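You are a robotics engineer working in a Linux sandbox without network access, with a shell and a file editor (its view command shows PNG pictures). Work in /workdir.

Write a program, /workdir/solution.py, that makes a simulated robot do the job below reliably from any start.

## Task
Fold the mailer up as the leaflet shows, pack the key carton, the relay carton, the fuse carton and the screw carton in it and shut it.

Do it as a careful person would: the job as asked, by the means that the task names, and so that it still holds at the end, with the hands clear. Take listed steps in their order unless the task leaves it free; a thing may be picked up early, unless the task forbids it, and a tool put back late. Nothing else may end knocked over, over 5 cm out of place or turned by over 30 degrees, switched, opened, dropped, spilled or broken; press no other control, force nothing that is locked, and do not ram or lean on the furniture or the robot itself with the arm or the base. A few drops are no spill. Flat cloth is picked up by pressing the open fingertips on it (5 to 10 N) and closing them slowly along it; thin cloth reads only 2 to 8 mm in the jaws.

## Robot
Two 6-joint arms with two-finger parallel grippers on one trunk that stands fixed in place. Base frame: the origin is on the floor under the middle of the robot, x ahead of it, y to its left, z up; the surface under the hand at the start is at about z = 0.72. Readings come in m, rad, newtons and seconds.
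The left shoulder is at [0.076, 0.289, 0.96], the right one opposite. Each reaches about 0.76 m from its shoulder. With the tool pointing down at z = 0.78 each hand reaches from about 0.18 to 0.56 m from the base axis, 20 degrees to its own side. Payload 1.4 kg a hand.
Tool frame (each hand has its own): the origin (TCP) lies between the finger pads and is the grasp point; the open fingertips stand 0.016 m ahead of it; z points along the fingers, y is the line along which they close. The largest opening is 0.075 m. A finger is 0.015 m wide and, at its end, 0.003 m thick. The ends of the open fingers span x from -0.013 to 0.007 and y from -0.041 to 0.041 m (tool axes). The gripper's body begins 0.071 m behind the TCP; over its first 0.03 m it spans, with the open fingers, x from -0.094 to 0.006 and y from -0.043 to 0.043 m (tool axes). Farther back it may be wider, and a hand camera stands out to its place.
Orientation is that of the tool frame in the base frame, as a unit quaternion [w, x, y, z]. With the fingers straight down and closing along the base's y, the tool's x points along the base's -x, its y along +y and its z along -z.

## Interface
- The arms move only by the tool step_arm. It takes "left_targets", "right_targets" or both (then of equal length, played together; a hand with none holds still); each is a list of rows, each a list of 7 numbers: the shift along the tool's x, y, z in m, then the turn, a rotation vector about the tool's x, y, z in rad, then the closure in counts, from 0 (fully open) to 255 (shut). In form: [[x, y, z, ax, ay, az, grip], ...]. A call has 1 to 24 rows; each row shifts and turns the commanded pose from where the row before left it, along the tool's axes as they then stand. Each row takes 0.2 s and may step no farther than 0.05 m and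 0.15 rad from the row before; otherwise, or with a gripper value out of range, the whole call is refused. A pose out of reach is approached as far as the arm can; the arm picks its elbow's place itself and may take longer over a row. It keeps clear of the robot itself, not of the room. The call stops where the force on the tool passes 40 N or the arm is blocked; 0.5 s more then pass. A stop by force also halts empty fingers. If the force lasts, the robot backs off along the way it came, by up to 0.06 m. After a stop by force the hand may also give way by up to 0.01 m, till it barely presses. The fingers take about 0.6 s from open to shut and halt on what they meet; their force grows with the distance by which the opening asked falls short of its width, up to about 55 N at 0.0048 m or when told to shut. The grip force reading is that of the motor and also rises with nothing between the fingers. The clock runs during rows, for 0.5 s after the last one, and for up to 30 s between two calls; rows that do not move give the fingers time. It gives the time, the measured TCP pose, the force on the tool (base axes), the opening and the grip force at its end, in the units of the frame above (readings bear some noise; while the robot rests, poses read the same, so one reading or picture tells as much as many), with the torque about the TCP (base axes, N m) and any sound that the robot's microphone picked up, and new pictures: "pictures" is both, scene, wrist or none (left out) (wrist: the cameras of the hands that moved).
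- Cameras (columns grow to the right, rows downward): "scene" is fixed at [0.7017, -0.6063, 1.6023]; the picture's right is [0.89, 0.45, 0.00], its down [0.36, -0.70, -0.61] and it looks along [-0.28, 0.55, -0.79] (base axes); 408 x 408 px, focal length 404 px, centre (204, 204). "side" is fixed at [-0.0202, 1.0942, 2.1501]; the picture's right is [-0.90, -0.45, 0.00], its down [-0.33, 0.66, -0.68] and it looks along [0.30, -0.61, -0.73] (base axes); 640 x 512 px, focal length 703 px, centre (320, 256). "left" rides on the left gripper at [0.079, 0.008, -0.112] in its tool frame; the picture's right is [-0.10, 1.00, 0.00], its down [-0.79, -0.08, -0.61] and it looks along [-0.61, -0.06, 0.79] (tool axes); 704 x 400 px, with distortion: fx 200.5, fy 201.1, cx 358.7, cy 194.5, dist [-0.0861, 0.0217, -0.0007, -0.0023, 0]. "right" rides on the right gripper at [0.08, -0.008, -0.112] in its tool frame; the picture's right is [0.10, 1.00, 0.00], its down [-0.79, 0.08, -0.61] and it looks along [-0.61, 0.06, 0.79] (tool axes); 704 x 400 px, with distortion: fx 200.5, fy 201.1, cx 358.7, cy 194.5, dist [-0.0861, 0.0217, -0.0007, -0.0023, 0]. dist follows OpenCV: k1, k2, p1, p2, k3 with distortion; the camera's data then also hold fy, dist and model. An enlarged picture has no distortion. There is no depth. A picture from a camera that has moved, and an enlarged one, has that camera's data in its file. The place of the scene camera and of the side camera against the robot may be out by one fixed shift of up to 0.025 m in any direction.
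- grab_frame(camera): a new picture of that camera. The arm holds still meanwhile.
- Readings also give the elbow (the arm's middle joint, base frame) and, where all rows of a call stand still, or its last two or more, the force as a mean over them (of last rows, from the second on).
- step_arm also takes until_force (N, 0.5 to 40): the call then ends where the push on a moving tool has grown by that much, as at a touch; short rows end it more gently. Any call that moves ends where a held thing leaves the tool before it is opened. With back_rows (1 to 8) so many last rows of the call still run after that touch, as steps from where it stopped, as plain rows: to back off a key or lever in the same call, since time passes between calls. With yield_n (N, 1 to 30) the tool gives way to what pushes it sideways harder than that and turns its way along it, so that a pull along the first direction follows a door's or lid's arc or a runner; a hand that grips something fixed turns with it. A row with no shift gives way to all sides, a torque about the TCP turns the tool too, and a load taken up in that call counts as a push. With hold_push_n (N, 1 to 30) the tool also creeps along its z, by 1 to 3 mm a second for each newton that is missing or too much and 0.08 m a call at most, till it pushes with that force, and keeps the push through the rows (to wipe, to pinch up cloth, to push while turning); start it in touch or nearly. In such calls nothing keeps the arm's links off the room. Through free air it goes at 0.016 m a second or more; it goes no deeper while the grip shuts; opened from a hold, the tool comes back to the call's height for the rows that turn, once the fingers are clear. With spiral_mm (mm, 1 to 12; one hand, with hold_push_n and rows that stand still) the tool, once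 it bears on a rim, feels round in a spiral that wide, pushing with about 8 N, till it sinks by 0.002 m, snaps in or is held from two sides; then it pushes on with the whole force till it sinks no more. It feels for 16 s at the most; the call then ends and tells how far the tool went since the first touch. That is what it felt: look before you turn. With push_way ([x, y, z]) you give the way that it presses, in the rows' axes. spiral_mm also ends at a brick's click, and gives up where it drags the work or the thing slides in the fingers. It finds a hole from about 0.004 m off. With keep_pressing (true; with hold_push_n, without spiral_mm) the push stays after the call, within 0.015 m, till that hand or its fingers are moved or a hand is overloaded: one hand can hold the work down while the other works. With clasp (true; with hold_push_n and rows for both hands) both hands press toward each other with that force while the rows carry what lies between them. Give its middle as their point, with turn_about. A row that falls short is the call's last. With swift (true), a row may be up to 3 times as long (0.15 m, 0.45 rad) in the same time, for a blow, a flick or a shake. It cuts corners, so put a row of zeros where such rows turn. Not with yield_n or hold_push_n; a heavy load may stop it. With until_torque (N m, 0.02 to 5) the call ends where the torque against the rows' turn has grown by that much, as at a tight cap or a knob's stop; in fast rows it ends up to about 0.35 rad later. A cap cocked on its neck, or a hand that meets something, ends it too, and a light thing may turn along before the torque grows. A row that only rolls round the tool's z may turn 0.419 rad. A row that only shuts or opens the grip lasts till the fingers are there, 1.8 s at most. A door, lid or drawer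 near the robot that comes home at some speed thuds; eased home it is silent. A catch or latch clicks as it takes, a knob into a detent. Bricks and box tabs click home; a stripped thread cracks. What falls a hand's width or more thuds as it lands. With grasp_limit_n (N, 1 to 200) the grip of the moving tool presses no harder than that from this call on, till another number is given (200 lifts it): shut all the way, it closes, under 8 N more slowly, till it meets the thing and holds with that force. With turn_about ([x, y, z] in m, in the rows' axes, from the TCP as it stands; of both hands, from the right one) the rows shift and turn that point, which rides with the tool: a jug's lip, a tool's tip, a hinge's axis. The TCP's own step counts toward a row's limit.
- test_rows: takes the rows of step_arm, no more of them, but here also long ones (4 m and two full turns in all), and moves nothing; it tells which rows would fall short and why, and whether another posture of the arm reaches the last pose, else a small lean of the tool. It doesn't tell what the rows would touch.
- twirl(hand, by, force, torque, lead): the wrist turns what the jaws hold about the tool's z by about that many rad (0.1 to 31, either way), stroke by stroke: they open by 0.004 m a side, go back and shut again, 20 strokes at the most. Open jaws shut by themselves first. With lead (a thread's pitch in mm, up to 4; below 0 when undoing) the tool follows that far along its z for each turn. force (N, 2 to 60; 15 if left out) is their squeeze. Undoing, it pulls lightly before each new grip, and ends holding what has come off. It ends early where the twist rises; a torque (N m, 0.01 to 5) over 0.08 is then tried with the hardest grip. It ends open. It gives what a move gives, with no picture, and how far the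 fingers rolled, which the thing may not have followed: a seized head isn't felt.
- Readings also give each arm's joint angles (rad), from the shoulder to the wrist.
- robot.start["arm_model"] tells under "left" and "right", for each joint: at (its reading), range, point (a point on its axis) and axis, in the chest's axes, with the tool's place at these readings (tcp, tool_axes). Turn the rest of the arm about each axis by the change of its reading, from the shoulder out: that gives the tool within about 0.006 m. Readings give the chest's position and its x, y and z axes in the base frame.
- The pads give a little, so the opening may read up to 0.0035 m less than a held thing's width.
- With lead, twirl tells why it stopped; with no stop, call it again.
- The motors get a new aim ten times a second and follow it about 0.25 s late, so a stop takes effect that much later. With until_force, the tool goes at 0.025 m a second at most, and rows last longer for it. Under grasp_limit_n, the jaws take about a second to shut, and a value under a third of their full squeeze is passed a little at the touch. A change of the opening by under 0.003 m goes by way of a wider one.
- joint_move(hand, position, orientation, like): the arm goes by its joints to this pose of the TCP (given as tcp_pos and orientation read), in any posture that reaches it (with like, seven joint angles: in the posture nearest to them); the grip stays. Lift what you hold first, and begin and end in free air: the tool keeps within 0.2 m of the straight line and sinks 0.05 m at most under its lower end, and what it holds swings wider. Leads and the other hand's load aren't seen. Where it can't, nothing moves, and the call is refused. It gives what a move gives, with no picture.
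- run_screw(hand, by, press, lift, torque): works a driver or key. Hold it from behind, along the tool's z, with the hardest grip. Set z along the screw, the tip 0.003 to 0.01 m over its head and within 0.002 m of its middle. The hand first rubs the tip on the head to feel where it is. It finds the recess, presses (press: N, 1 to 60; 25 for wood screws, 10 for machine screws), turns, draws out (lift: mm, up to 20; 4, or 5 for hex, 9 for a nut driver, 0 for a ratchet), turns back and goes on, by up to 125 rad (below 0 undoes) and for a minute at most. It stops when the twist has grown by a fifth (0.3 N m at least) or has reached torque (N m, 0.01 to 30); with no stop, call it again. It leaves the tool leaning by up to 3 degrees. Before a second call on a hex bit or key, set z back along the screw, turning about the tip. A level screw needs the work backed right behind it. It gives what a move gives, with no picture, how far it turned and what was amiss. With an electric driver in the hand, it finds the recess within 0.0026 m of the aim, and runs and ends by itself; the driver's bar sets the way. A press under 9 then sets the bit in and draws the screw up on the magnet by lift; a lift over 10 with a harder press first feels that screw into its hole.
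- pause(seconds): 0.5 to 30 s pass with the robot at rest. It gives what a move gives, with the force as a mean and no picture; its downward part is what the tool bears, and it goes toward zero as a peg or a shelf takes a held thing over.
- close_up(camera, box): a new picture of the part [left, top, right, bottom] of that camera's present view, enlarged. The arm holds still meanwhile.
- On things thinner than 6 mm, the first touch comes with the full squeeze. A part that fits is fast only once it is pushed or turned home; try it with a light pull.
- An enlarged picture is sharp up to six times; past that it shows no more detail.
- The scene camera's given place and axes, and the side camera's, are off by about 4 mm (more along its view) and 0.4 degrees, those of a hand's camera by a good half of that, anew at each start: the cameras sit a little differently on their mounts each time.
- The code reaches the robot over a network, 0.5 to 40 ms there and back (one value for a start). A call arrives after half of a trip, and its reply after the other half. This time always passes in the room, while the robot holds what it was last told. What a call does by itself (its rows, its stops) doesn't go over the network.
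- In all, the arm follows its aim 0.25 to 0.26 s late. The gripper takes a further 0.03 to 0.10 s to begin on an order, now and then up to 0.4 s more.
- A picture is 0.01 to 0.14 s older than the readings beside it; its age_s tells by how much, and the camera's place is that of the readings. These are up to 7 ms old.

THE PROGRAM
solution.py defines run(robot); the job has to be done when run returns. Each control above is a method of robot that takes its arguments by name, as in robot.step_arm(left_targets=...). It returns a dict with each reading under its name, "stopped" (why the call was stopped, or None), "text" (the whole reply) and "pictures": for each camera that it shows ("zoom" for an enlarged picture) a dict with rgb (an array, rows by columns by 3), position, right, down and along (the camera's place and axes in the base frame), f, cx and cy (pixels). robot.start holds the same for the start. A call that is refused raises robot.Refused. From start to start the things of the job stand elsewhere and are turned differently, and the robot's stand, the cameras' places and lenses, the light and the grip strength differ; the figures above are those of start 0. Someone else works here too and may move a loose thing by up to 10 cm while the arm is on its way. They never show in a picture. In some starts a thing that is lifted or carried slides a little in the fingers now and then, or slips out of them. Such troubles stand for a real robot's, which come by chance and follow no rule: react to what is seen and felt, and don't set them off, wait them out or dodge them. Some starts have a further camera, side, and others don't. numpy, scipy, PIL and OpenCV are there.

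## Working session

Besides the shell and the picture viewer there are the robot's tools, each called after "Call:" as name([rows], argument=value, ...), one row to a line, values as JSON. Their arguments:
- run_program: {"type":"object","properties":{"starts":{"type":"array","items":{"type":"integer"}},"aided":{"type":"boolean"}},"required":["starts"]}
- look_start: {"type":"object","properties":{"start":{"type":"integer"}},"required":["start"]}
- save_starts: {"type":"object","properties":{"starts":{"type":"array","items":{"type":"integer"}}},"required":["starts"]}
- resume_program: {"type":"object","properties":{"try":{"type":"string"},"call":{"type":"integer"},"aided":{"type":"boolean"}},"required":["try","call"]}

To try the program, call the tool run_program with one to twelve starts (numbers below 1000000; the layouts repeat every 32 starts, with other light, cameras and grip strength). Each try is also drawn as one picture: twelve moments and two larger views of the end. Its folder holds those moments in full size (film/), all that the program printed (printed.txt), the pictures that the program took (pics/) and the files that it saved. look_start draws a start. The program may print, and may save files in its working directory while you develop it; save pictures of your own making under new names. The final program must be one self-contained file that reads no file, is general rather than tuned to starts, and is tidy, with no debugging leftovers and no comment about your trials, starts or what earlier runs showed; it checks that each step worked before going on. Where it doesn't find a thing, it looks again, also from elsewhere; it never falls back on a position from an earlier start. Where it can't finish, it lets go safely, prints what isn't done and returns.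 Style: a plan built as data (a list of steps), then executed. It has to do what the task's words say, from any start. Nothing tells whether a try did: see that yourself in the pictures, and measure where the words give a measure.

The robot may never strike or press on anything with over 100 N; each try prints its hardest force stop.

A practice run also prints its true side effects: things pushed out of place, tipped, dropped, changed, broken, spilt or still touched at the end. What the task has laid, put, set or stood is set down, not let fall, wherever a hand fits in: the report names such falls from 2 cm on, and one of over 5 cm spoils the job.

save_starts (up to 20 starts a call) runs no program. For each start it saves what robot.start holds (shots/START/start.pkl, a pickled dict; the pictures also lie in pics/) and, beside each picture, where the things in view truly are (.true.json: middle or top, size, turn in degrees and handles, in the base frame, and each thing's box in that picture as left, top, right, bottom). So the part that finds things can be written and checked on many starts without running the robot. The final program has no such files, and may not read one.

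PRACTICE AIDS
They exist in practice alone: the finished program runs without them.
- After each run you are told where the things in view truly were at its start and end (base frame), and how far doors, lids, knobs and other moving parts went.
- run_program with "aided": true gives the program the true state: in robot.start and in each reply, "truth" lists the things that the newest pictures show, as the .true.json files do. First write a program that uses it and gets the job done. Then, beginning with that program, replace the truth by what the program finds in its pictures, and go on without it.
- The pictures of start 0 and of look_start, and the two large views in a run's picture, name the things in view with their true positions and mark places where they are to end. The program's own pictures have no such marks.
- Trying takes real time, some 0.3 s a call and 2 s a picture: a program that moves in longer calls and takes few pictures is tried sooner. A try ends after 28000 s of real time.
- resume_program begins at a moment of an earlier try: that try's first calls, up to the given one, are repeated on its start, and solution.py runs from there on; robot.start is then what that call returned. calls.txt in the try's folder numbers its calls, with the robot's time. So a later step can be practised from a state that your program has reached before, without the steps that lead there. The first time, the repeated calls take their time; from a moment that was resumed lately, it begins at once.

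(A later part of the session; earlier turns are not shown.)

```bash
cd /workdir; cat dev/ops_old.py; cat dev/lib.py
```

```text
from lib import *
def G(x,h,path,**k): return x.go(**{'L' if h=='left' else 'R':path},**k)
def pinch_lift(x,h,p,out,R0,tx=1,end=-25,tag='',pic=None):
    """p: near finger; out: heading from near finger to the free edge"""
    R=lambda t: turn((-sin(out),cos(out),0),t)@R0
    sy=np.sign(R0[:2,1]@[cos(out),sin(out)]); t=(tx,-39*sy,16)
    G(x,h,to((*p,40),R(3),opening=75,tip=t),tag=tag+'pre')
    G(x,h,[to((*p,8),speed=10),to((*p,2),push=(0,0,-2),speed=3),to((*p,2),push=(0,0,-2))],tag='low')
    G(x,h,to((*p,2),push=(0,0,-20)),speed=4,tag='press',wait=2)
    G(x,h,to((*p,2),push=(0,0,-20),opening=0),tag='pinch',wait=1,grasp_limit_n=11)
    t=(tx,-36.5*sy,16)
    G(x,h,to((*p,2),R(-3),push=(0,0,-20),tip=t),spin=.008,tag='roll')
    G(x,h,to((*p,2),R(end),push=(0,0,-20),tip=t),spin=.04,tag='roll')
    if pic: x.wz(pic+'a',h)
    G(x,h,to((*p,3),push=(0,0,-10),opening=75),tag='open',wait=3,grasp_limit_n=200)
    G(x,h,to((*p,50)),tag='up')
    if pic: x.wz(pic+'b',h)
def hold(x,h,p,R,f=20,tip=TIP):
    G(x,h,[to((*p,90),R,opening=0,tip=tip),to((*p,15),speed=20),to((*p,2),push=(0,0,-2),speed=4),to((*p,2),push=(0,0,-2)),to((*p,2),push=(0,0,-f))],tag='hold',wait=2)
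def on(panel,p,**ang): return apply(panel_frames({k.replace('_',' '):v for k,v in ang.items()})[panel],p)
def resume(robot,f,n=None):
    x=X(robot,'/workdir/runs/'+f if n is None else glob.glob(f'/workdir/runs/{f}*/c{n}.st')[0])
    for a in x.arms.values():
        if not hasattr(a,'torque'): a.torque=np.zeros(3)
    return x
N=leaning(0,0,90)
def ori(side,front=0,hd=0): return turn((0,0,1),hd)@turn((0,1,0),side)@turn((1,0,0),front)@N
def retruth(x,off=(-4,0),dyaw=1):
    m=x.th['mailer']; x.M=flat_frame(*np.array(m['centre'][:2])*1e3,m['yaw']-dyaw)@flat_frame(-off[0],-off[1],0,0)

FLIP=np.diag([-1.,1,1]); FY=np.diag([1.,-1,1])
def mir(w):
    w=dict(w)
    if w['p'] is not None: w['p']=FLIP@np.array(w['p'],float)
    if w['R'] is not None: w['R']=FLIP@w['R']@FY
    if w['tip'] is not None: w['tip']=FY@np.array(w['tip'],float)
    w['push']=FLIP@w['push']; return w
def A(x,s,W=None,O=None,tag='',**k):
    """W: working hand, O: other hand, both written for s=+1 (right works)"""
    f=lambda P: None if P is None else [w if s>0 else mir(w) for w in (P if isinstance(P,list) else [P])]
    if not x.go(*((f(O),f(W)) if s>0 else (f(W),f(O))),tag=tag,**k):
        x.zoom('zz',(0,30,40),80); raise Trouble('stopped')
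HN={1:'right',-1:'left'}
def holdpath(p,R,f=20,z=90,tip=TIP): return [to((*p,z),R,opening=0,tip=tip),to((*p,15),speed=20),to((*p,2),push=(0,0,-2),speed=4),to((*p,2),push=(0,0,-2)),to((*p,2),push=(0,0,-f))]
def unhold(x,s,z=90):
    p=x.tip(HN[-s],x.arms[HN[-s]].aim)*(s,1,1); return [to(p),to((p[0],p[1],z),speed=25)]
def ang(x,n): 
    n={'front':'front wall','back':'back wall','tuck':'tuck flap'}.get(n,n)
    return x.th['mailer '+n]['now']
def pinch(x,s,p,out,R0,tx=1,end=-25,near=36.5):
    R=lambda t: turn((-sin(out),cos(out),0),t)@R0
    sy=np.sign(R0[:2,1]@[cos(out),sin(out)]); D=(0,0,-20)
    A(x,s,[to((*p,40),R(3),opening=75,tip=(tx,-39*sy,16)),to((*p,8),speed=10),to((*p,2),push=(0,0,-2),speed=3),to((*p,2),push=(0,0,-2)),to((*p,2),push=D)],tag='press',wait=2)
    A(x,s,to((*p,2),push=D,opening=0),tag='pinch',wait=1,grasp_limit_n=11)
    t=(tx,-near*sy,16)
    A(x,s,to((*p,2),R(-3),push=D,tip=t),spin=.008,tag='roll')
    A(x,s,to((*p,2),R(end),push=D,tip=t),spin=.04,tag='roll')
    A(x,s,to((*p,3),push=(0,0,-10),opening=75),tag='open',wait=3,grasp_limit_n=200)
    A(x,s,to((*p,50)),tag='up')
def Rw(rho,lean=55,hd=-20): return turn((1,0,0),rho)@turn((0,0,1),hd)@turn((0,1,0),lean)@N
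I=np.interp
def pic(x,s,name,box=(200,40,520,280)): x.wz(name,HN[s],box)
def back_ear(x,s,w0,tag='b'):
    def ear(e,f=1.5,r=38,h=33):
        T=panel_frames({'back':w0+15*cos(e)*(e>=0)*(f>0)*(1 if e<90 else 1.4),'right back ear':e})['right back ear']
        p=apply(T,(100+r,61.5+h,-4)); p[2]=max(p[2],12)
        return to(p,ori(I(e,(30,90,155),(50,40,0)),I(e,(30,90,155),(0,25,35))),push=T[:3,2]*f,tip=TIP,opening=0)
    p=ear(-20,0)['p']
    A(x,s,[to((180,p[1]-10,70),ori(50,5),tip=TIP,opening=0),to((175,p[1],p[2]),speed=15),to(p,speed=5)],tag='pre'); pic(x,s,tag+'0')
    A(x,s,[ear(e) for e in(0,25,50,70,90,110,130,150,165)],speed=8,tag='165'); pic(x,s,tag+'1')
    A(x,s,[ear(e,0) for e in(130,105,80,60)]+[to((140,20,100))],speed=15,tag='back'); pic(x,s,tag+'2')
def front_ear(x,s,w0,tag='f'):
    def ear(e,f=1.5,off=5):
        T=panel_frames({'front':w0+12*cos(e)*(f>0),'right front ear':e})['right front ear']
        return to(apply(T,(136,-61.5-36,-off)),leaning(0,0,np.clip(e,35,100)),push=T[:3,2]*f,tip=TIP,opening=0)
    p=ear(0,0,35)['p']
    A(x,s,[to((p[0],p[1],100),leaning(0,0,35),tip=TIP,opening=0),to(p,speed=15)],tag='pre'); pic(x,s,tag+'0')
    A(x,s,[ear(e) for e in(0,25,50,70,90,110,130,150,165)],speed=8,tag='165'); pic(x,s,tag+'1')
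    A(x,s,[ear(e,0) for e in(130,105,80,60)]+[to((135,-20,100))],speed=15,tag='back'); pic(x,s,tag+'2')
def nudge_front(x,s,w):
    P=lambda a,f=0: to(on('front',(80,-61.5-46,-5),front=a),leaning(0,0,35),push=(0,f,0),tip=TIP,opening=0)
    p=P(w-20)['p']
    A(x,s,[to((p[0],p[1],95),leaning(0,0,35)),to(p,speed=15),P(w),P(80,1),P(92,3)],speed=6,tag='nudge',wait=2)
    A(x,s,[P(75),P(60),to((110,-95,100),speed=20)],speed=10,tag='off')
def ear_grip(x,s,w,rel=35,tag='g'):
    def P(a,up=0,f=0,**k):
        R=ori(0,rel-(90-a)); p=on('right back ear',(140,96.5,1.4),back=a,right_back_ear=90)
        return to(p-R[:,2]*up,R,push=(0,0,-f),tip=(0,0,0),**k)
    A(x,s,[P(w,70,opening=50),P(w,0,speed=12)],tag='over',wait=2); pic(x,s,tag+'0')
    A(x,s,P(w,0,opening=0),tag='grip',grasp_limit_n=200,wait=3)
    A(x,s,[P(a,0,I(a,(w,70),(1,4))) for a in np.linspace(w,90,7)]+[P(91,0,15)],speed=8,spin=.08,tag='pull',wait=2); pic(x,s,tag+'1')
def ear_grip(x,s,w,tag='g'):
    def P(a,up=0,f=0,**k):
        R=ori(0,I(a,(w,90),(10,33))); p=on('right back ear',(136,94.5,1.4),back=a,right_back_ear=90)
        return to(p-R[:,2]*up,R,push=np.array((0,-f,0))*(a<88)+(0,0,-15*(a>90)-f*(a>60)),tip=(0,0,8),**k)
    A(x,s,P(w,70,opening=50),holdpath((-65,-33),leaning(12,15,0),z=110),tag='over',wait=2)
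    A(x,s,P(w,0,speed=12),tag='over',wait=2); pic(x,s,tag+'0')
    A(x,s,P(w,0,opening=0),tag='grip',grasp_limit_n=14,wait=2)
    A(x,s,[P(a,0,I(a,(w,70),(1,3))) for a in np.linspace(w,90,7)]+[P(91)],speed=8,spin=.08,tag='pull',wait=2); pic(x,s,tag+'1')
    A(x,s,P(91),unhold(x,s,110)+[to((-200,-30,110),N)],grasp_limit_n=200,tag='firm')
def earP(a,phi,up=0,f=0,**k):
    R=ori(0,phi); p=on('right back ear',(138,94.5,1.4),back=a,right_back_ear=90)
    return to(p-R[:,2]*up,R,push=(0,0,-f),tip=(0,0,8),**k)
def ear_take(x,s,w,phi):
    A(x,s,[earP(w,phi+12,65,opening=45),earP(w,phi,0,speed=12)],tag='over',wait=2)
    A(x,s,earP(w,phi,opening=0),tag='grip',wait=2)
def ear_turn(x,s,w,w1,phi,f=4):
    A(x,s,[earP(a,phi+a-w,0,f) for a in np.linspace(w,w1,5)],speed=8,spin=.06,tag='turn',wait=2)
def e1(a,r,f=1.2,P=1): 
    T=panel_frames({'right outer':a})['right outer']
    return to(apply(T,(103.2+r,-12,-3)),ori(I(a,(10,90),(50,20)),I(a,(0,60),(15,28))),push=T[:3,2]*f-T[:3,0]*P)
def raise_side(x,s):
    A(x,s,[to((255,-12,70),ori(50,15),opening=0,tip=TIP),to((248,-12,15)),to((246,-12,2),speed=5),to((224,-12,2),push=(-1,0,0),speed=3)],tag='edge')
    A(x,s,[e1(a,r) for a,r in((8,121),(20,119),(35,117))],speed=10,tag='35')
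    A(x,s,[e1(a,115) for a in(50,65,80,92)],speed=15,tag='92')
def e2(a,r=46,f=2.5,gap=0,side=None):
    T=panel_frames({'right outer':90,'right top':a/2,'right inner':a/2})['right inner']
    return to(apply(T,(173.2+r,-12,0)),ori(I(a,(0,90,140),(20,15,0)) if side is None else side,28),push=T[:3,2]*f,opening=gap,tip=(1,gap/2+I(a,(60,110),(3,0)),16))
def e3(t,i,r,f=2.5,gap=0,side=0,drag=0):
    T=panel_frames({'right outer':90,'right top':t,'right inner':i})['right inner']
    return to(apply(T,(173.2+r,-12,0)),ori(side,28),push=T[:3,2]*f+T[:3,0]*drag,opening=gap,tip=(1,gap/2,16))
def e3(t,i,r,f=2.5,gap=0,side=0,drag=0,off=0):
    T=panel_frames({'right outer':90,'right top':t,'right inner':i})['right inner']
    return to(apply(T,(173.2+r,-12,-off)),ori(side,28),push=T[:3,2]*f+T[:3,0]*drag,opening=gap,tip=(1,gap/2,16))
def TM(x): m=x.th['mailer']; return flat_frame(*np.array(m['centre'][:2])*1e3,m['yaw'])
def anchor(x): x.D=x.M@inv(TM(x))
def follow(x): x.M=x.D@TM(x)
def here(x,s): return x.tip(HN[s],x.arms[HN[s]].aim)*(s,1,1)
def front_wall(x,s,tag='a'):
    A(x,s,to((50,-60,100),leaning(0,0,180)),to((-190,20,130),N),tag='to')
    pinch(x,s,(40,-53),-90,leaning(0,0,180),end=-36,near=34)
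    A(x,s,to((60,-134,40),leaning(12,90,180),tip=(1,37.5,16)),holdpath((-65,25),leaning(32,15,90)),tag='hold',wait=2)
    A(x,s,to((60,-130,4),speed=8),tag='low'); pic(x,s,tag+'0')
    def arc(a,f=3.5,rad=0,lean=12):
        P=np.array([-63*cos(a)+2,63*sin(a)-12]) if a<=90 else np.array([-50*cos(a)-1.4*sin(a),1.4+50*sin(a)-1.4*cos(a)])
        return to((60,-61.5+P[0],P[1]),push=(0,f*sin(a)+rad*cos(a),f*cos(a)-rad*sin(a)))
    A(x,s,[arc(15,0,5),arc(25,3,4),arc(35,3,3),arc(45,3.5,2),arc(55),arc(65)],speed=5,tag='65')
    A(x,s,[arc(a,I(a,(90,170),(4,8))) for a in(80,90,105,120,135,150,165,176)],speed=8,tag='176',wait=2); pic(x,s,tag+'1')
    A(x,s,[arc(a,0) for a in(160,140,120,100,80)]+[to((60,-95,49)),to((60,-95,110))],speed=15,tag='back'); pic(x,s,tag+'2')
def back_wall(x,s,tag='b'):
    A(x,s,[to((150,-20,140),N,tip=TIP),to((150,100,120),leaning(25,90,90))],unhold(x,-s*-1)+[to((-130,0,130),ori(-15))],tag='off')
    pinch(x,s,(82,197),0,leaning(25,90,90),tx=6,end=-28)
    A(x,s,to((165,190,50),Rw(0),tip=(1,-39,16),opening=75),holdpath((-88,-36),ori(-30,10,0)),tag='hold',wait=2)
    A(x,s,[to((165,190,30)),to((160,190,3),speed=6)],tag='down',wait=2)
    A(x,s,[to((97,190,3),push=(-1,0,0),speed=3)],tag='in')
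    def b(th,f=1.5,X=97): return to(on('back',(X,190,-2),back=th),Rw(th*.55,55+th/10,min(0,-20+th/5)),push=(0,-f*sin(th),f*cos(th)))
    A(x,s,[b(a) for a in(10,20,30,45,60,75,90,100)],speed=12,tag='100'); x.zoom(tag+'0',(0,60,60),80)
    A(x,s,[b(a,0) for a in(90,75,60,45,38)]+[to(on('back',(190,190,-8),back=38))],speed=25,tag='back'); x.zoom(tag+'1',(0,60,60),80)
def ears(x,s,wb,wf,tag):
    back_ear(x,s,wb,tag+'b'); front_ear(x,s,wf,tag+'f')
def fix(x,s,tag=''):
    v=x.look(HN[s])[0]; T,info,n=fit_flat(v,x.M); M=v.pose@T; d=untwist(inv(x.M)@M); tip=x.tip(HN[s])
    x.p('    fix',tag,n,'at tip',np.round(apply(inv(x.M)@M,tip)-tip,1),np.round(np.degrees(d[3:]),1),x.angles()); 
    if n>80: x.M=M
    x.save()
def pinch(x,s,p,out,R0,tx=1,end=-25,near=36.5,help=6,P=11,slow=.02):
    R=lambda t: turn((-sin(out),cos(out),0),t)@R0
    sy=np.sign(R0[:2,1]@[cos(out),sin(out)]); u=np.array([cos(out),sin(out),0]); D=np.array((0,0,-22.)); M=x.M
    A(x,s,to((*p,45),R(3),opening=75,tip=(tx,-39*sy,16)),tag='over',wait=2); fix(x,s)
    q=np.array((*p,2.))+u*14-(0,0,1)
    A(x,s,[to(q+(0,0,7),R(4.5),tip=(tx,-25*sy,16),speed=10),to(q,push=(0,0,-2),speed=3),to(q,push=(0,0,-2)),to(q,push=D)],tag='press',wait=2)
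    A(x,s,to(q,push=D-u*help/2,opening=0),tag='pinch',wait=1,grasp_limit_n=P)
    t=(tx,-near*sy,16)
    A(x,s,to((*p,2),R(-3),push=D-u*help,tip=t),spin=slow,tag='roll')
    A(x,s,to((*p,2),R(end),push=D-u*help,tip=t),spin=.04,tag='roll')
    A(x,s,to((*p,3),push=(0,0,-10),opening=75),tag='open',wait=3,grasp_limit_n=200)
    A(x,s,[to(np.array((*p,20))+u*3,speed=12),to((*p,60),R(0))],tag='up'); x.M=M
def meas(x,s,tag=''):
    a=x.arms[HN[s]]; v=x.look(HN[s])[0]; T,info,n=fit_flat(v,x.M); H=inv(T)@inv(a.mount); g=a.gap/2
    x.p('    meas',tag,n,np.round(apply(H,[(1,-g,16),(1,g,16)]),1).tolist(),'model',np.round(apply(inv(x.M)@a.pose(),[(1,-g,16),(1,g,16)]),1).tolist(),x.angles())
def pinch(x,s,p,out,R0,tx=1,end=-25,near=36.5,help=7,P=11,slow=.025,tilt=2.6,F=21):
    R=lambda t: turn((-sin(out),cos(out),0),t)@R0
    sy=np.sign(R0[:2,1]@[cos(out),sin(out)]); u=np.array([cos(out),sin(out),0]); D=np.array((0,0,-F))-u*help; M=x.M
    A(x,s,to((*p,35),R(tilt),opening=75,tip=(tx,-39*sy,16)),tag='over',wait=2); fix(x,s)
    A(x,s,[to((*p,9),speed=10),to((*p,2.5),push=(0,0,-1),speed=3),to((*p,2.5),push=(0,0,-5)),to((*p,2),push=(0,0,-12)),to((*p,2),push=D)],tag='press',wait=2); meas(x,s)
    A(x,s,to((*p,2),push=D,opening=0),tag='pinch',wait=1,grasp_limit_n=P); meas(x,s)
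    t=(tx,-near*sy,16)
    A(x,s,to((*p,2),R(-3),push=D,tip=t),spin=slow,tag='roll')
    A(x,s,to((*p,2),R(end),push=D,tip=t),spin=.04,tag='roll')
    A(x,s,to((*p,3),push=(0,0,-10),opening=75),tag='open',wait=3,grasp_limit_n=200)
    A(x,s,[to(np.array((*p,20))+u*3,speed=12),to((*p,60),R(0))],tag='up'); x.M=M
def pinch(x,s,p,out,R0,tx=1,end=-25,near=36.5,help=6,P=11,tilt=1.6,F=20,gap=75):
    """p: where the near finger's inner face goes"""
    R=lambda t: turn((-sin(out),cos(out),0),t)@R0
    sy=np.sign(R0[:2,1]@[cos(out),sin(out)]); u=np.array([cos(out),sin(out),0]); D=np.array((0,0,-F))-u*help; M=x.M; p=np.array(p)-1.5*u[:2]
    A(x,s,to((*p,35),R(tilt),opening=gap,tip=(tx,-(gap/2+1.5)*sy,16)),tag='over',wait=2); fix(x,s)
    A(x,s,[to((*p,9),speed=10),to((*p,2.5),push=(0,0,-1),speed=3),to((*p,2.5),push=(0,0,-5)),to((*p,2),push=(0,0,-12)),to((*p,2),push=D)],tag='press',wait=2); meas(x,s)
    A(x,s,to((*p,2),push=D,opening=0),tag='pinch',wait=1,grasp_limit_n=P); meas(x,s)
    t=(tx,-(near+(gap-75)/2)*sy,16)
    A(x,s,to((*p,2),R(-.5),push=D,tip=t),spin=.006,tag='roll')
    A(x,s,to((*p,2),R(end),push=D,tip=t),spin=.04,tag='roll')
    A(x,s,to((*p,3),push=(0,0,-10),opening=75),tag='open',wait=3,grasp_limit_n=200)
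    A(x,s,[to(np.array((*p,20))+u*3,speed=12),to((*p,60),R(0))],tag='up'); x.M=M
import sys,glob,pickle,time,json
for _f in sorted(glob.glob('/workdir/src/p*.py')): exec(compile(open(_f).read(),_f,'exec'),globals())
np.set_printoptions(precision=2, suppress=True, linewidth=200)
def load(s): return pickle.load(open(f'/workdir/shots/{s}/start.pkl','rb'))
def truth(s):
    th={}
    for f in glob.glob(f'/workdir/shots/{s}/pics/*.true.json'):
        for t in json.load(open(f))['things']: th[t['name']]=t
    return th
def grid(ims,cols,name='/workdir/v/a.png',sc=1):
    H=max(i.shape[0] for i in ims); W=max(i.shape[1] for i in ims); o=np.zeros((H*((len(ims)+cols-1)//cols),W*cols,3),np.uint8)
    for k,i in enumerate(ims): o[k//cols*H:k//cols*H+i.shape[0],k%cols*W:k%cols*W+i.shape[1]]=i
    if sc!=1: o=cv2.resize(o,None,fx=sc,fy=sc,interpolation=cv2.INTER_AREA)
    cv2.imwrite(name,o[:,:,::-1])
def short(n):
    S={'mailer front wall':'F','mailer back wall':'B','mailer lid':'lid','mailer tuck flap':'tuck'}
    return S.get(n) or ''.join(w[0] for w in n.split()[1:])
def ints(v): return '['+','.join(str(int(round(x))) for x in v)+']'
class X(Rig):
    def __init__(s,robot,state=None):
        s.full=open('full.txt','w'); s.out=open('log.txt','w'); s.robot=robot
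        if state:
            s.__dict__.update(pickle.load(open(state,'rb'))); return
        s.calls=0; s.th={}; s.new={}; Rig.__init__(s,robot); s.note(robot.start)
        s.cams={k:View(v) for k,v in robot.start['pictures'].items() if k not in HANDS}
        s.start=[n for n in range(32) if np.abs(np.array(truth(n)['mailer']['centre'])-s.th['mailer']['centre']).max()<.0015][0] if s.th else None
    def p(s,*a): print(*a,file=s.out,flush=True)
    def note(s,r):
        s.full.write(r['text']+'\n\n'); s.full.flush(); s.r=r
        if r.get('truth'): s.new={t['name']:t for t in r['truth']}; s.th.update(s.new)
    def call(s,c,**k):
        s.calls+=1; r=Rig.call(s,c,**k); s.note(r); return r
    def save(s,name=None):
        for c in s.cams.values(): c.rgb=c.image=None
        pickle.dump({k:v for k,v in s.__dict__.items() if k not in('full','out','robot','r')},open(f'c{s.calls}.st','wb'))
    def calib(s):
        st=s.robot.start; V=[View(p,s.arms.get(n)) for n,p in st['pictures'].items()]; M,_=find_blank(V); sights=[]
        def add(V,M):
            for v in V:
                if v.arm:
                    T,info,n=fit_flat(v,find_blank([v],M)[0])
                    if n>100: sights.append((v,T,info))
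                    else: s.p('few',n)
        add(V,M); M,e=calibrate(s.arms,sights,M); c=flat_frame(np.clip(M[0,3],350,400),np.clip(M[1,3],-120,0),0)
        for a in s.arms.values(): a.restart(st)
        for dx,dy,z,tilt,tow,fin in((-20,150,130,0,0,90),(50,160,100,25,20,120),(-30,140,70,10,45,45),(10,150,70,30,90,10)):
            ok=s.move(c,{h:to((dx,-a.side*dy,z),leaning(tilt,tow*a.side,fin*a.side)) for h,a in s.arms.items()},wait=2)
            if not ok: s.p('calib move failed',s.r['text'][:300])
            add(s.look(*HANDS),M)
        M,e=calibrate(s.arms,sights,M); s.M=M; m=s.th['mailer']
        s.p('cal',round(e,2),ints(M[:2,3]-np.array(m['centre'][:2])*1e3),round(yaw_of(M)-m['yaw'],1),*[f"off{ints(a.offset*1e3)} g{ints(a.gain*1e3)}" for a in s.arms.values()])
        for a in s.arms.values(): a.aim=a.pose()
        pickle.dump(sights,open('sights.pkl','wb'))
    def tip(s,h,T=None):
        a=s.arms[h]; return apply(inv(s.M)@(a.pose() if T is None else T),a.tip)
    def go(s,L=None,R=None,tag='',**k):
        P={h:p for h,p in zip(HANDS,(L,R)) if p is not None}; ok=s.move(s.M,P,**k); r=s.r; o=f"#{s.calls} {tag} "
        for h in P:
            a=s.arms[h]; o+=f"{h[0].upper()}{ints(s.tip(h))} e{ints(s.tip(h)-s.tip(h,a.aim))} F{ints(s.M[:3,:3].T@a.force)} "
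            if a.room(a.goal)<.03: o+=f'!!room{a.goal} '
            if abs(a.gap-a.opening)>1.5: o+=f"gap{a.gap:.1f} "
        if r['stopped']: o+='STOP '+r['stopped'][11:90]
        extra=[l for l in r['text'].split('\n') if not l.startswith(('left_','right_','t:','chest','stopped','stops so')) and 'joints allow' not in l]
        if extra: o+=' | '+' '.join(extra)[:300]
        s.p(o); s.save(); return ok
    def angles(s):
        o=' '.join(f"{short(n)}={t['now']:.0f}" for n,t in sorted(s.new.items()) if 'now' in t and abs(t['now'])>0.6)
        if 'mailer' in s.new:
            m=s.new['mailer']; o+=f" M{ints(apply(inv(s.M),np.array(m['centre'])*1e3))},{m['yaw']-yaw_of(s.M):.0f},{m['tilt']}"
        return o
    def wz(s,name,h,box=(200,40,520,280)):
        r=s.call('close_up',camera=h,box=list(box)); cv2.imwrite(name+'.png',r['pictures']['zoom']['rgb'][:,:,::-1]); s.p('   ',name,s.angles()); s.save()
    def pic(s,name,h):
        v=s.look(h)[0]; cv2.imwrite(name+'.png',v.rgb[:,:,::-1]); s.p('   ',name,s.angles()); pickle.dump((v,s.M,s.new,{k:(a.pose(),a.gap) for k,a in s.arms.items()}),open(name+'.view','wb')); return v
    def zoom(s,name,p=(0,0,30),half=60,cam='scene'):
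        c=s.cams[cam]; u=c.project(apply(inv(c.pose)@s.M,p)); s.wz(name,cam,[int(u[0]-half),int(u[1]-half),int(u[0]+half),int(u[1]+half)])
    def setM(s):
        m=s.th['mailer']; s.M=flat_frame(*np.array(m['centre'][:2])*1e3,m['yaw'])
```

```bash
cd /workdir; cat src/p1_geom.py src/p2_arm.py src/p3_mailer.py src/p6_rig.py
```

```text
import cv2
import numpy as np
from scipy.optimize import least_squares
from scipy.spatial.transform import Rotation

# ---------------------------------------------------------------- geometry

HANDS = ('left', 'right')
BENCH = 720.0


def sin(a):
    return np.sin(np.radians(a))


def cos(a):
    return np.cos(np.radians(a))


def unit(v):
    v = np.asarray(v, float)
    return v / (np.linalg.norm(v, axis=-1, keepdims=True) + 1e-12)


def turn(axis, degrees):
    return Rotation.from_rotvec(unit(axis) * np.radians(degrees)).as_matrix()


def frame(p=(0, 0, 0), R=np.eye(3)):
    T = np.eye(4)
    T[:3, :3], T[:3, 3] = R, p
    return T


def flat_frame(x, y, yaw, z=BENCH):
    return frame((x, y, z), turn((0, 0, 1), yaw))


def yaw_of(T):
    return np.degrees(np.arctan2(T[1, 0], T[0, 0]))


def wrap(a, period=360):
    return (a + period / 2) % period - period / 2


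def inv(T):
    return frame(-T[:3, :3].T @ T[:3, 3], T[:3, :3].T)


def apply(T, P):
    return np.asarray(P, float) @ T[:3, :3].T + T[:3, 3]


def twist(v):
    return frame(v[:3], Rotation.from_rotvec(v[3:6]).as_matrix())


def untwist(T):
    return np.r_[T[:3, 3], Rotation.from_matrix(T[:3, :3]).as_rotvec()]


def blend(A, B, t):
    return A @ twist(untwist(inv(A) @ B) * t)


def tool(z, fin):
    """Orientation with the fingers along z and their fins (the tool's -x) toward `fin`."""
    z = unit(z)
    x = unit(z * (z @ fin) - np.asarray(fin, float))
    return np.column_stack([x, np.cross(z, x), z])


def leaning(tilt, toward, fin):
    """Fingers `tilt` degrees off straight down, tips toward heading `toward`, fins toward heading `fin`."""
    return turn((sin(toward), -cos(toward), 0), tilt) @ tool((0, 0, -1), (cos(fin), sin(fin), 0))

# ---------------------------------------------------------------- arms

JOINTS = [0, 1, 3, 4, 5, 6]
STIFFNESS = np.array([80, 80, 80, 10, 10, 10]) * 1e3      # N mm / rad
FLEX = np.array([.5, .5, 4, 4, 4, 4]) * 1e-6              # rad / N mm, beyond the encoders
DRAG = np.array([4, 13, 8, 6, 8, 6]) * 1e-3               # rad by which friction holds a joint back
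SHOULDER_TORQUE = 9600                                    # N mm; with more, the arm counts as blocked
LINK_MASS = np.array([1.3, 1, .45, .4, .65])
OPEN = 75.0
TIP = np.array([1., 0, 16])


def read_pose(reply, hand):
    w, x, y, z = reply[hand + '_orientation']
    return frame(np.array(reply[hand + '_tcp_pos']) * 1e3, Rotation.from_quat([x, y, z, w]).as_matrix())


class Arm:
    """One arm: its kinematics, what calibration adds to them, and the command that it holds."""

    def __init__(self, start, hand):
        model, chest = start['arm_model'][hand], np.array(start['chest position'])
        self.hand, self.side = hand, 1 if hand == 'right' else -1
        self.at, self.range = np.array(model['at'])[JOINTS], np.array(model['range'])[JOINTS]
        self.points, self.axes = (np.array(model['point'])[JOINTS] + chest) * 1e3, unit(np.array(model['axis'])[JOINTS])
        self.home = frame((np.array(model['tcp']) + chest) * 1e3, Rotation.from_matrix(np.array(model['tool_axes']).T).as_matrix())
        self.skew = [np.cross(np.eye(3), a) for a in self.axes]
        self.nominal_mount = frame((79.5, -7.75 * self.side, -111.3),
                                   Rotation.from_euler('xyz', (-37.74, 0, 90 - 5.585 * self.side), degrees=True).as_matrix())
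        self.mount, self.offset, self.gain = self.nominal_mount, np.zeros(6), np.zeros(6)
        self.drag, self.bias, self.way = DRAG, np.zeros(6), np.zeros(6)
        self.opening, self.tip = OPEN, TIP
        self.read(start)
        self.restart(start)

    def read(self, reply):
        self.q = np.array(reply[self.hand + '_joint angles'])[JOINTS]
        self.gap = reply[self.hand + '_finger_gap'] * 1e3
        self.force, self.torque = np.array(reply[self.hand + '_force']), np.array(reply[self.hand + '_torque']) * 1e3

    def restart(self, reply):
        """Take up the command from where the arm stands."""
        self.sent, self.aim, self.goal, self.push = read_pose(reply, self.hand), self.pose(), self.q.copy(), np.zeros(3)

    def chain(self, q):
        R, p, axes, points = np.eye(3), np.zeros(3), [], []
        for d, axis, point, K in zip(q - self.at, self.axes, self.points, self.skew):
            axes.append(R @ axis)
            points.append(R @ point + p)
            R = R @ (np.eye(3) + np.sin(d) * K + (1 - np.cos(d)) * K @ K)
            p = points[-1] - R @ point
        return frame(p, R) @ self.home, np.array(axes), np.array(points)

    def jacobian(self, q):
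        T, axes, points = self.chain(q)
        return T, np.vstack([np.cross(axes, T[:3, 3] - points).T, axes.T])

    def gravity(self, q):
        T, A, P = self.chain(q)
        centres = np.array([(P[1] + P[2]) / 2, (P[2] + P[3]) / 2, P[4], P[5], apply(T, (-40, 0, -80))])
        levers = np.array([np.zeros(3)] + [LINK_MASS[j - 1:] @ (centres[j - 1:] - P[j]) for j in range(1, 6)])
        return 9.81 * (A[:, 1] * levers[:, 0] - A[:, 0] * levers[:, 1])

    def error(self, q):
        """By how much the joints truly stand beyond the readings q."""
        return self.offset + self.gain * (q - self.at) + FLEX * self.gravity(q)

    def pose(self):
        """Where the tool truly is."""
        load = self.jacobian(self.q)[1].T @ np.r_[self.force, self.torque] * (np.linalg.norm(self.force) > 6)
        return self.chain(self.q + self.error(self.q) + FLEX * load / 2)[0]

    def solve(self, T, q):
        """Readings at which the tool is truly at T, and the miss in mm."""
        q = q + self.error(q)
        for _ in range(40):
            A, J = self.jacobian(q)
            e = np.r_[T[:3, 3] - A[:3, 3], Rotation.from_matrix(T[:3, :3] @ A[:3, :3].T).as_rotvec() * 200]
            if np.abs(e).max() < .05:
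                break
            J[3:] *= 200
            d = J.T @ np.linalg.solve(J @ J.T + 100 * np.eye(6), e)
            q = q + d * min(1, .5 / np.abs(d).max())
        return q - self.error(q - self.error(q)), np.abs(e).max()

    def room(self, q):
        """How far, in rad, the joints are from their stops and the elbow from straight."""
        return min((q - self.range[:, 0]).min(), (self.range[:, 1] - q).min(), q[2] - .4)

    def reach(self, T):
        q, miss = self.solve(T, self.at)
        return self.room(q) if miss < 1 else -1 - miss / 100

    def command(self, T, push):
        """The pose to send so that the soft joints bring the tool to T with its tip pushing so."""
        q, _ = self.solve(T, self.goal)
        self.way, self.goal = np.clip(self.way + (q - self.goal) / .002, -1, 1), q
        A, J = self.jacobian(q)
        torque = J.T @ np.r_[push, np.cross(A[:3, :3] @ self.tip, push)]
        torque *= min(1, SHOULDER_TORQUE / (abs(torque[1]) + 1))
        return self.chain(q + self.way * self.drag + self.bias + torque * (1 / STIFFNESS + FLEX / 2))[0]

# ---------------------------------------------------------------- the mailer
# Its frame: the origin under the middle of the floor, x to the right, y toward the lid.

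CARD = 2.8


def mirrored(outline):
    return [(-x, y) for x, y in outline][::-1]


def make_panels():
    """name: (parent, a point of the crease, its direction, outline on the flat blank)."""
    def whole(half):
        return half + mirrored(half)
    ear = [(100, 64.3), (153, 64.3), (157, 68.3), (157, 106), (133, 119.3), (100, 121.7)]
    panels = {
        'floor': (None, None, None, whole([(103.2, -61.5), (103.2, 61.5)])),
        'front': ('floor', (0, -61.5), (-1, 0), whole([(0, -114), (7, -117), (10, -124), (100, -124), (100, -61.5)])[1:]),
        'back': ('floor', (0, 61.5), (1, 0), whole([(100, 61.5), (100, 124.4)])),
        'lid': ('back', (0, 124.4), (1, 0), whole([(92.4, 124.4), (92.4, 244.1)])),
        'tuck': ('lid', (0, 244.1), (1, 0), whole([(87.3, 244.1), (87.3, 278), (84.5, 288), (77, 296.5), (65, 300)]))}
    for name, parent, outline in (
            ('front ear', 'front', [(x, -y) for x, y in ear][::-1]),
            ('back ear', 'back', ear),
            ('wing', 'lid', [(92.4, 126.7), (106, 130.4), (119, 138.8), (131, 154), (145.4, 176.5), (145.4, 218), (92.4, 236.6)]),
            ('outer', 'floor', [(103.2, -62.7), (166.4, -62.7), (166.4, 62.7), (103.2, 62.7)]),
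            ('top', '{} outer', [(166.4, -58.7), (173.2, -58.4), (173.2, 58.4), (166.4, 58.7)]),
            ('inner', '{} top', [(173.2, -58.4), (233.4, -55.7), (233.4, 55.7), (173.2, 58.4)])):
        for side, hand in zip((-1, 1), HANDS):
            panels[f'{hand} {name}'] = (parent.format(hand), (side * outline[0][0], 0), (0, -side),
                                        outline if side > 0 else mirrored(outline))
    return panels


PANELS = make_panels()
NAMES = list(PANELS)
SLOTS = [[(x + dx, y + dy) for dx, dy in ((-2.1, -12.7), (-2.1, 12.7), (2.1, 12.7), (2.1, -12.7))]
         for x in (-96.5, 96.5) for y in (-31.8, 31.8)]


def panel_frames(angles):
    """For each panel, the motion from the flat blank to its place with the creases at these angles."""
    frames = {'floor': np.eye(4)}
    for name, (parent, point, way, _) in list(PANELS.items())[1:]:
        a, K, c = angles.get(name, 0), np.array([[0, 0, way[1]], [0, 0, -way[0]], [-way[1], way[0], 0]]), np.array([*point, CARD / 2])
        R = np.eye(3) + sin(a) * K + (1 - cos(a)) * K @ K
        frames[name] = frames[parent] @ frame(c - R @ c, R)
    return frames


def on_crease(name, m):
    for child, (parent, point, way, outline) in list(PANELS.items())[1:]:
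        k = 0 if way[1] else 1
        span = [v[1 - k] for v in outline if v[k] == point[k]]
        if name in (child, parent) and abs(m[k] - point[k]) < .01 and min(span) <= m[1 - k] <= max(span):
            return True
    return False


def make_edges(step=4):
    """Points along all outlines: panel, x, y, direction, whether on a crease."""
    rows = []
    for i, name in enumerate(NAMES):
        for loop in [PANELS[name][3]] + (SLOTS if name == 'floor' else []):
            for a, b in zip(np.array(loop, float), np.roll(loop, -1, 0)):
                n = int(np.linalg.norm(b - a) / step)
                for t in (np.arange(n) + .5) / max(n, 1):
                    m = a + (b - a) * t
                    if abs(m[0]) > 233 and 19 < abs(m[1]) < 44:
                        m[0] = np.copysign(236.3, m[0])
                    rows.append([i, *m, *unit(b - a), on_crease(name, m)])
    return np.array(rows)


EDGES = make_edges()

# ---------------------------------------------------------------- moving


class Trouble(Exception):
    """A step cannot be done."""


def to(p=None, R=None, push=(0, 0, 0), opening=None, tip=None, speed=None):
    """A waypoint: where the tool's point `tip` goes, the tool's orientation, its push in N and the opening."""
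    return dict(p=p, R=R, push=np.array(push, float), opening=opening, tip=tip, speed=speed)


def rows_between(A, B, opening):
    v = untwist(inv(A) @ B)
    n = int(max(np.linalg.norm(v[:3]) / 49, np.linalg.norm(v[3:]) / .148)) + 1
    grip = int(round(255 * (1 - opening / OPEN)))
    return [[*map(float, Rotation.from_rotvec(-v[3:] * i / n).apply(v[:3] / n / 1e3)), *map(float, v[3:] / n), grip] for i in range(n)]


class Rig:
    """The robot: both arms, moved along waypoints, and its cameras."""

    def __init__(self, robot):
        self.robot = robot
        self.arms = {h: Arm(robot.start, h) for h in HANDS}
        self.clicks, self.lags = 0, []

    def call(self, control, **arguments):
        reply = getattr(self.robot, control)(**arguments)
        if 'left_tcp_pos' in reply:
            for arm in self.arms.values():
                arm.read(reply)
        return reply

    def views(self, reply):
        return [View(picture, self.arms.get(name)) for name, picture in reply['pictures'].items()]

    def look(self, *cameras):
        return [self.views(self.call('grab_frame', camera=c))[0] for c in cameras]

    def rows(self, arm, path, place, speed, spin):
        rows = []
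        for point in path:
            arm.tip = arm.tip if point['tip'] is None else np.array(point['tip'], float)
            arm.opening = arm.opening if point['opening'] is None else point['opening']
            A, push = arm.aim @ frame(arm.tip), place[:3, :3] @ point['push']
            B = frame(A[:3, 3] if point['p'] is None else apply(place, point['p']),
                      A[:3, :3] if point['R'] is None else place[:3, :3] @ point['R'])
            v = untwist(inv(A) @ B)
            n = int(max(np.linalg.norm(v[:3]) / (point['speed'] or speed), np.linalg.norm(v[3:]) / spin,
                        np.linalg.norm(push - arm.push) / 4) * .999) + 1
            for t in np.arange(1, n + 1) / n:
                arm.aim = blend(A, B, t) @ frame(-arm.tip)
                command = arm.command(arm.aim, arm.push + (push - arm.push) * t)
                rows += rows_between(arm.sent, command, arm.opening)
                arm.sent = command
            arm.push = push
        return rows

    def move(self, place, paths, speed=35, spin=.13, wait=1, **options):
        """Play waypoints, given per hand in the frame `place`. Tells whether they ran to their end."""
        rows = {h: self.rows(self.arms[h], p if isinstance(p, list) else [p], place, speed, spin) for h, p in paths.items()}
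        n = max(map(len, rows.values())) + wait
        for r in rows.values():
            r += [[0] * 6 + r[-1][6:]] * (n - len(r))
        for i in range(0, n, 24):
            reply = self.call('step_arm', **{h + '_targets': r[i:i + 24] for h, r in rows.items()}, **options)
            if reply['stopped'] or 'out of reach' in reply['text']:
                for arm in self.arms.values():
                    arm.restart(reply)
                return False
        return True


    def recover(self):
        """After a stop, draw both hands back and give the arms a known command again."""
        self.move(np.eye(4), {h: to(apply(a.aim, a.tip - (0, 0, 30)) + (0, 0, 30)) for h, a in self.arms.items()}, speed=15)
        for hand, arm in self.arms.items():
            arm.sent = arm.command(arm.aim, arm.push)
            x, y, z, w = Rotation.from_matrix(arm.sent[:3, :3]).as_quat()
            self.call('joint_move', hand=hand, position=list(map(float, arm.sent[:3, 3] / 1e3)), orientation=list(map(float, (w, x, y, z))))
```

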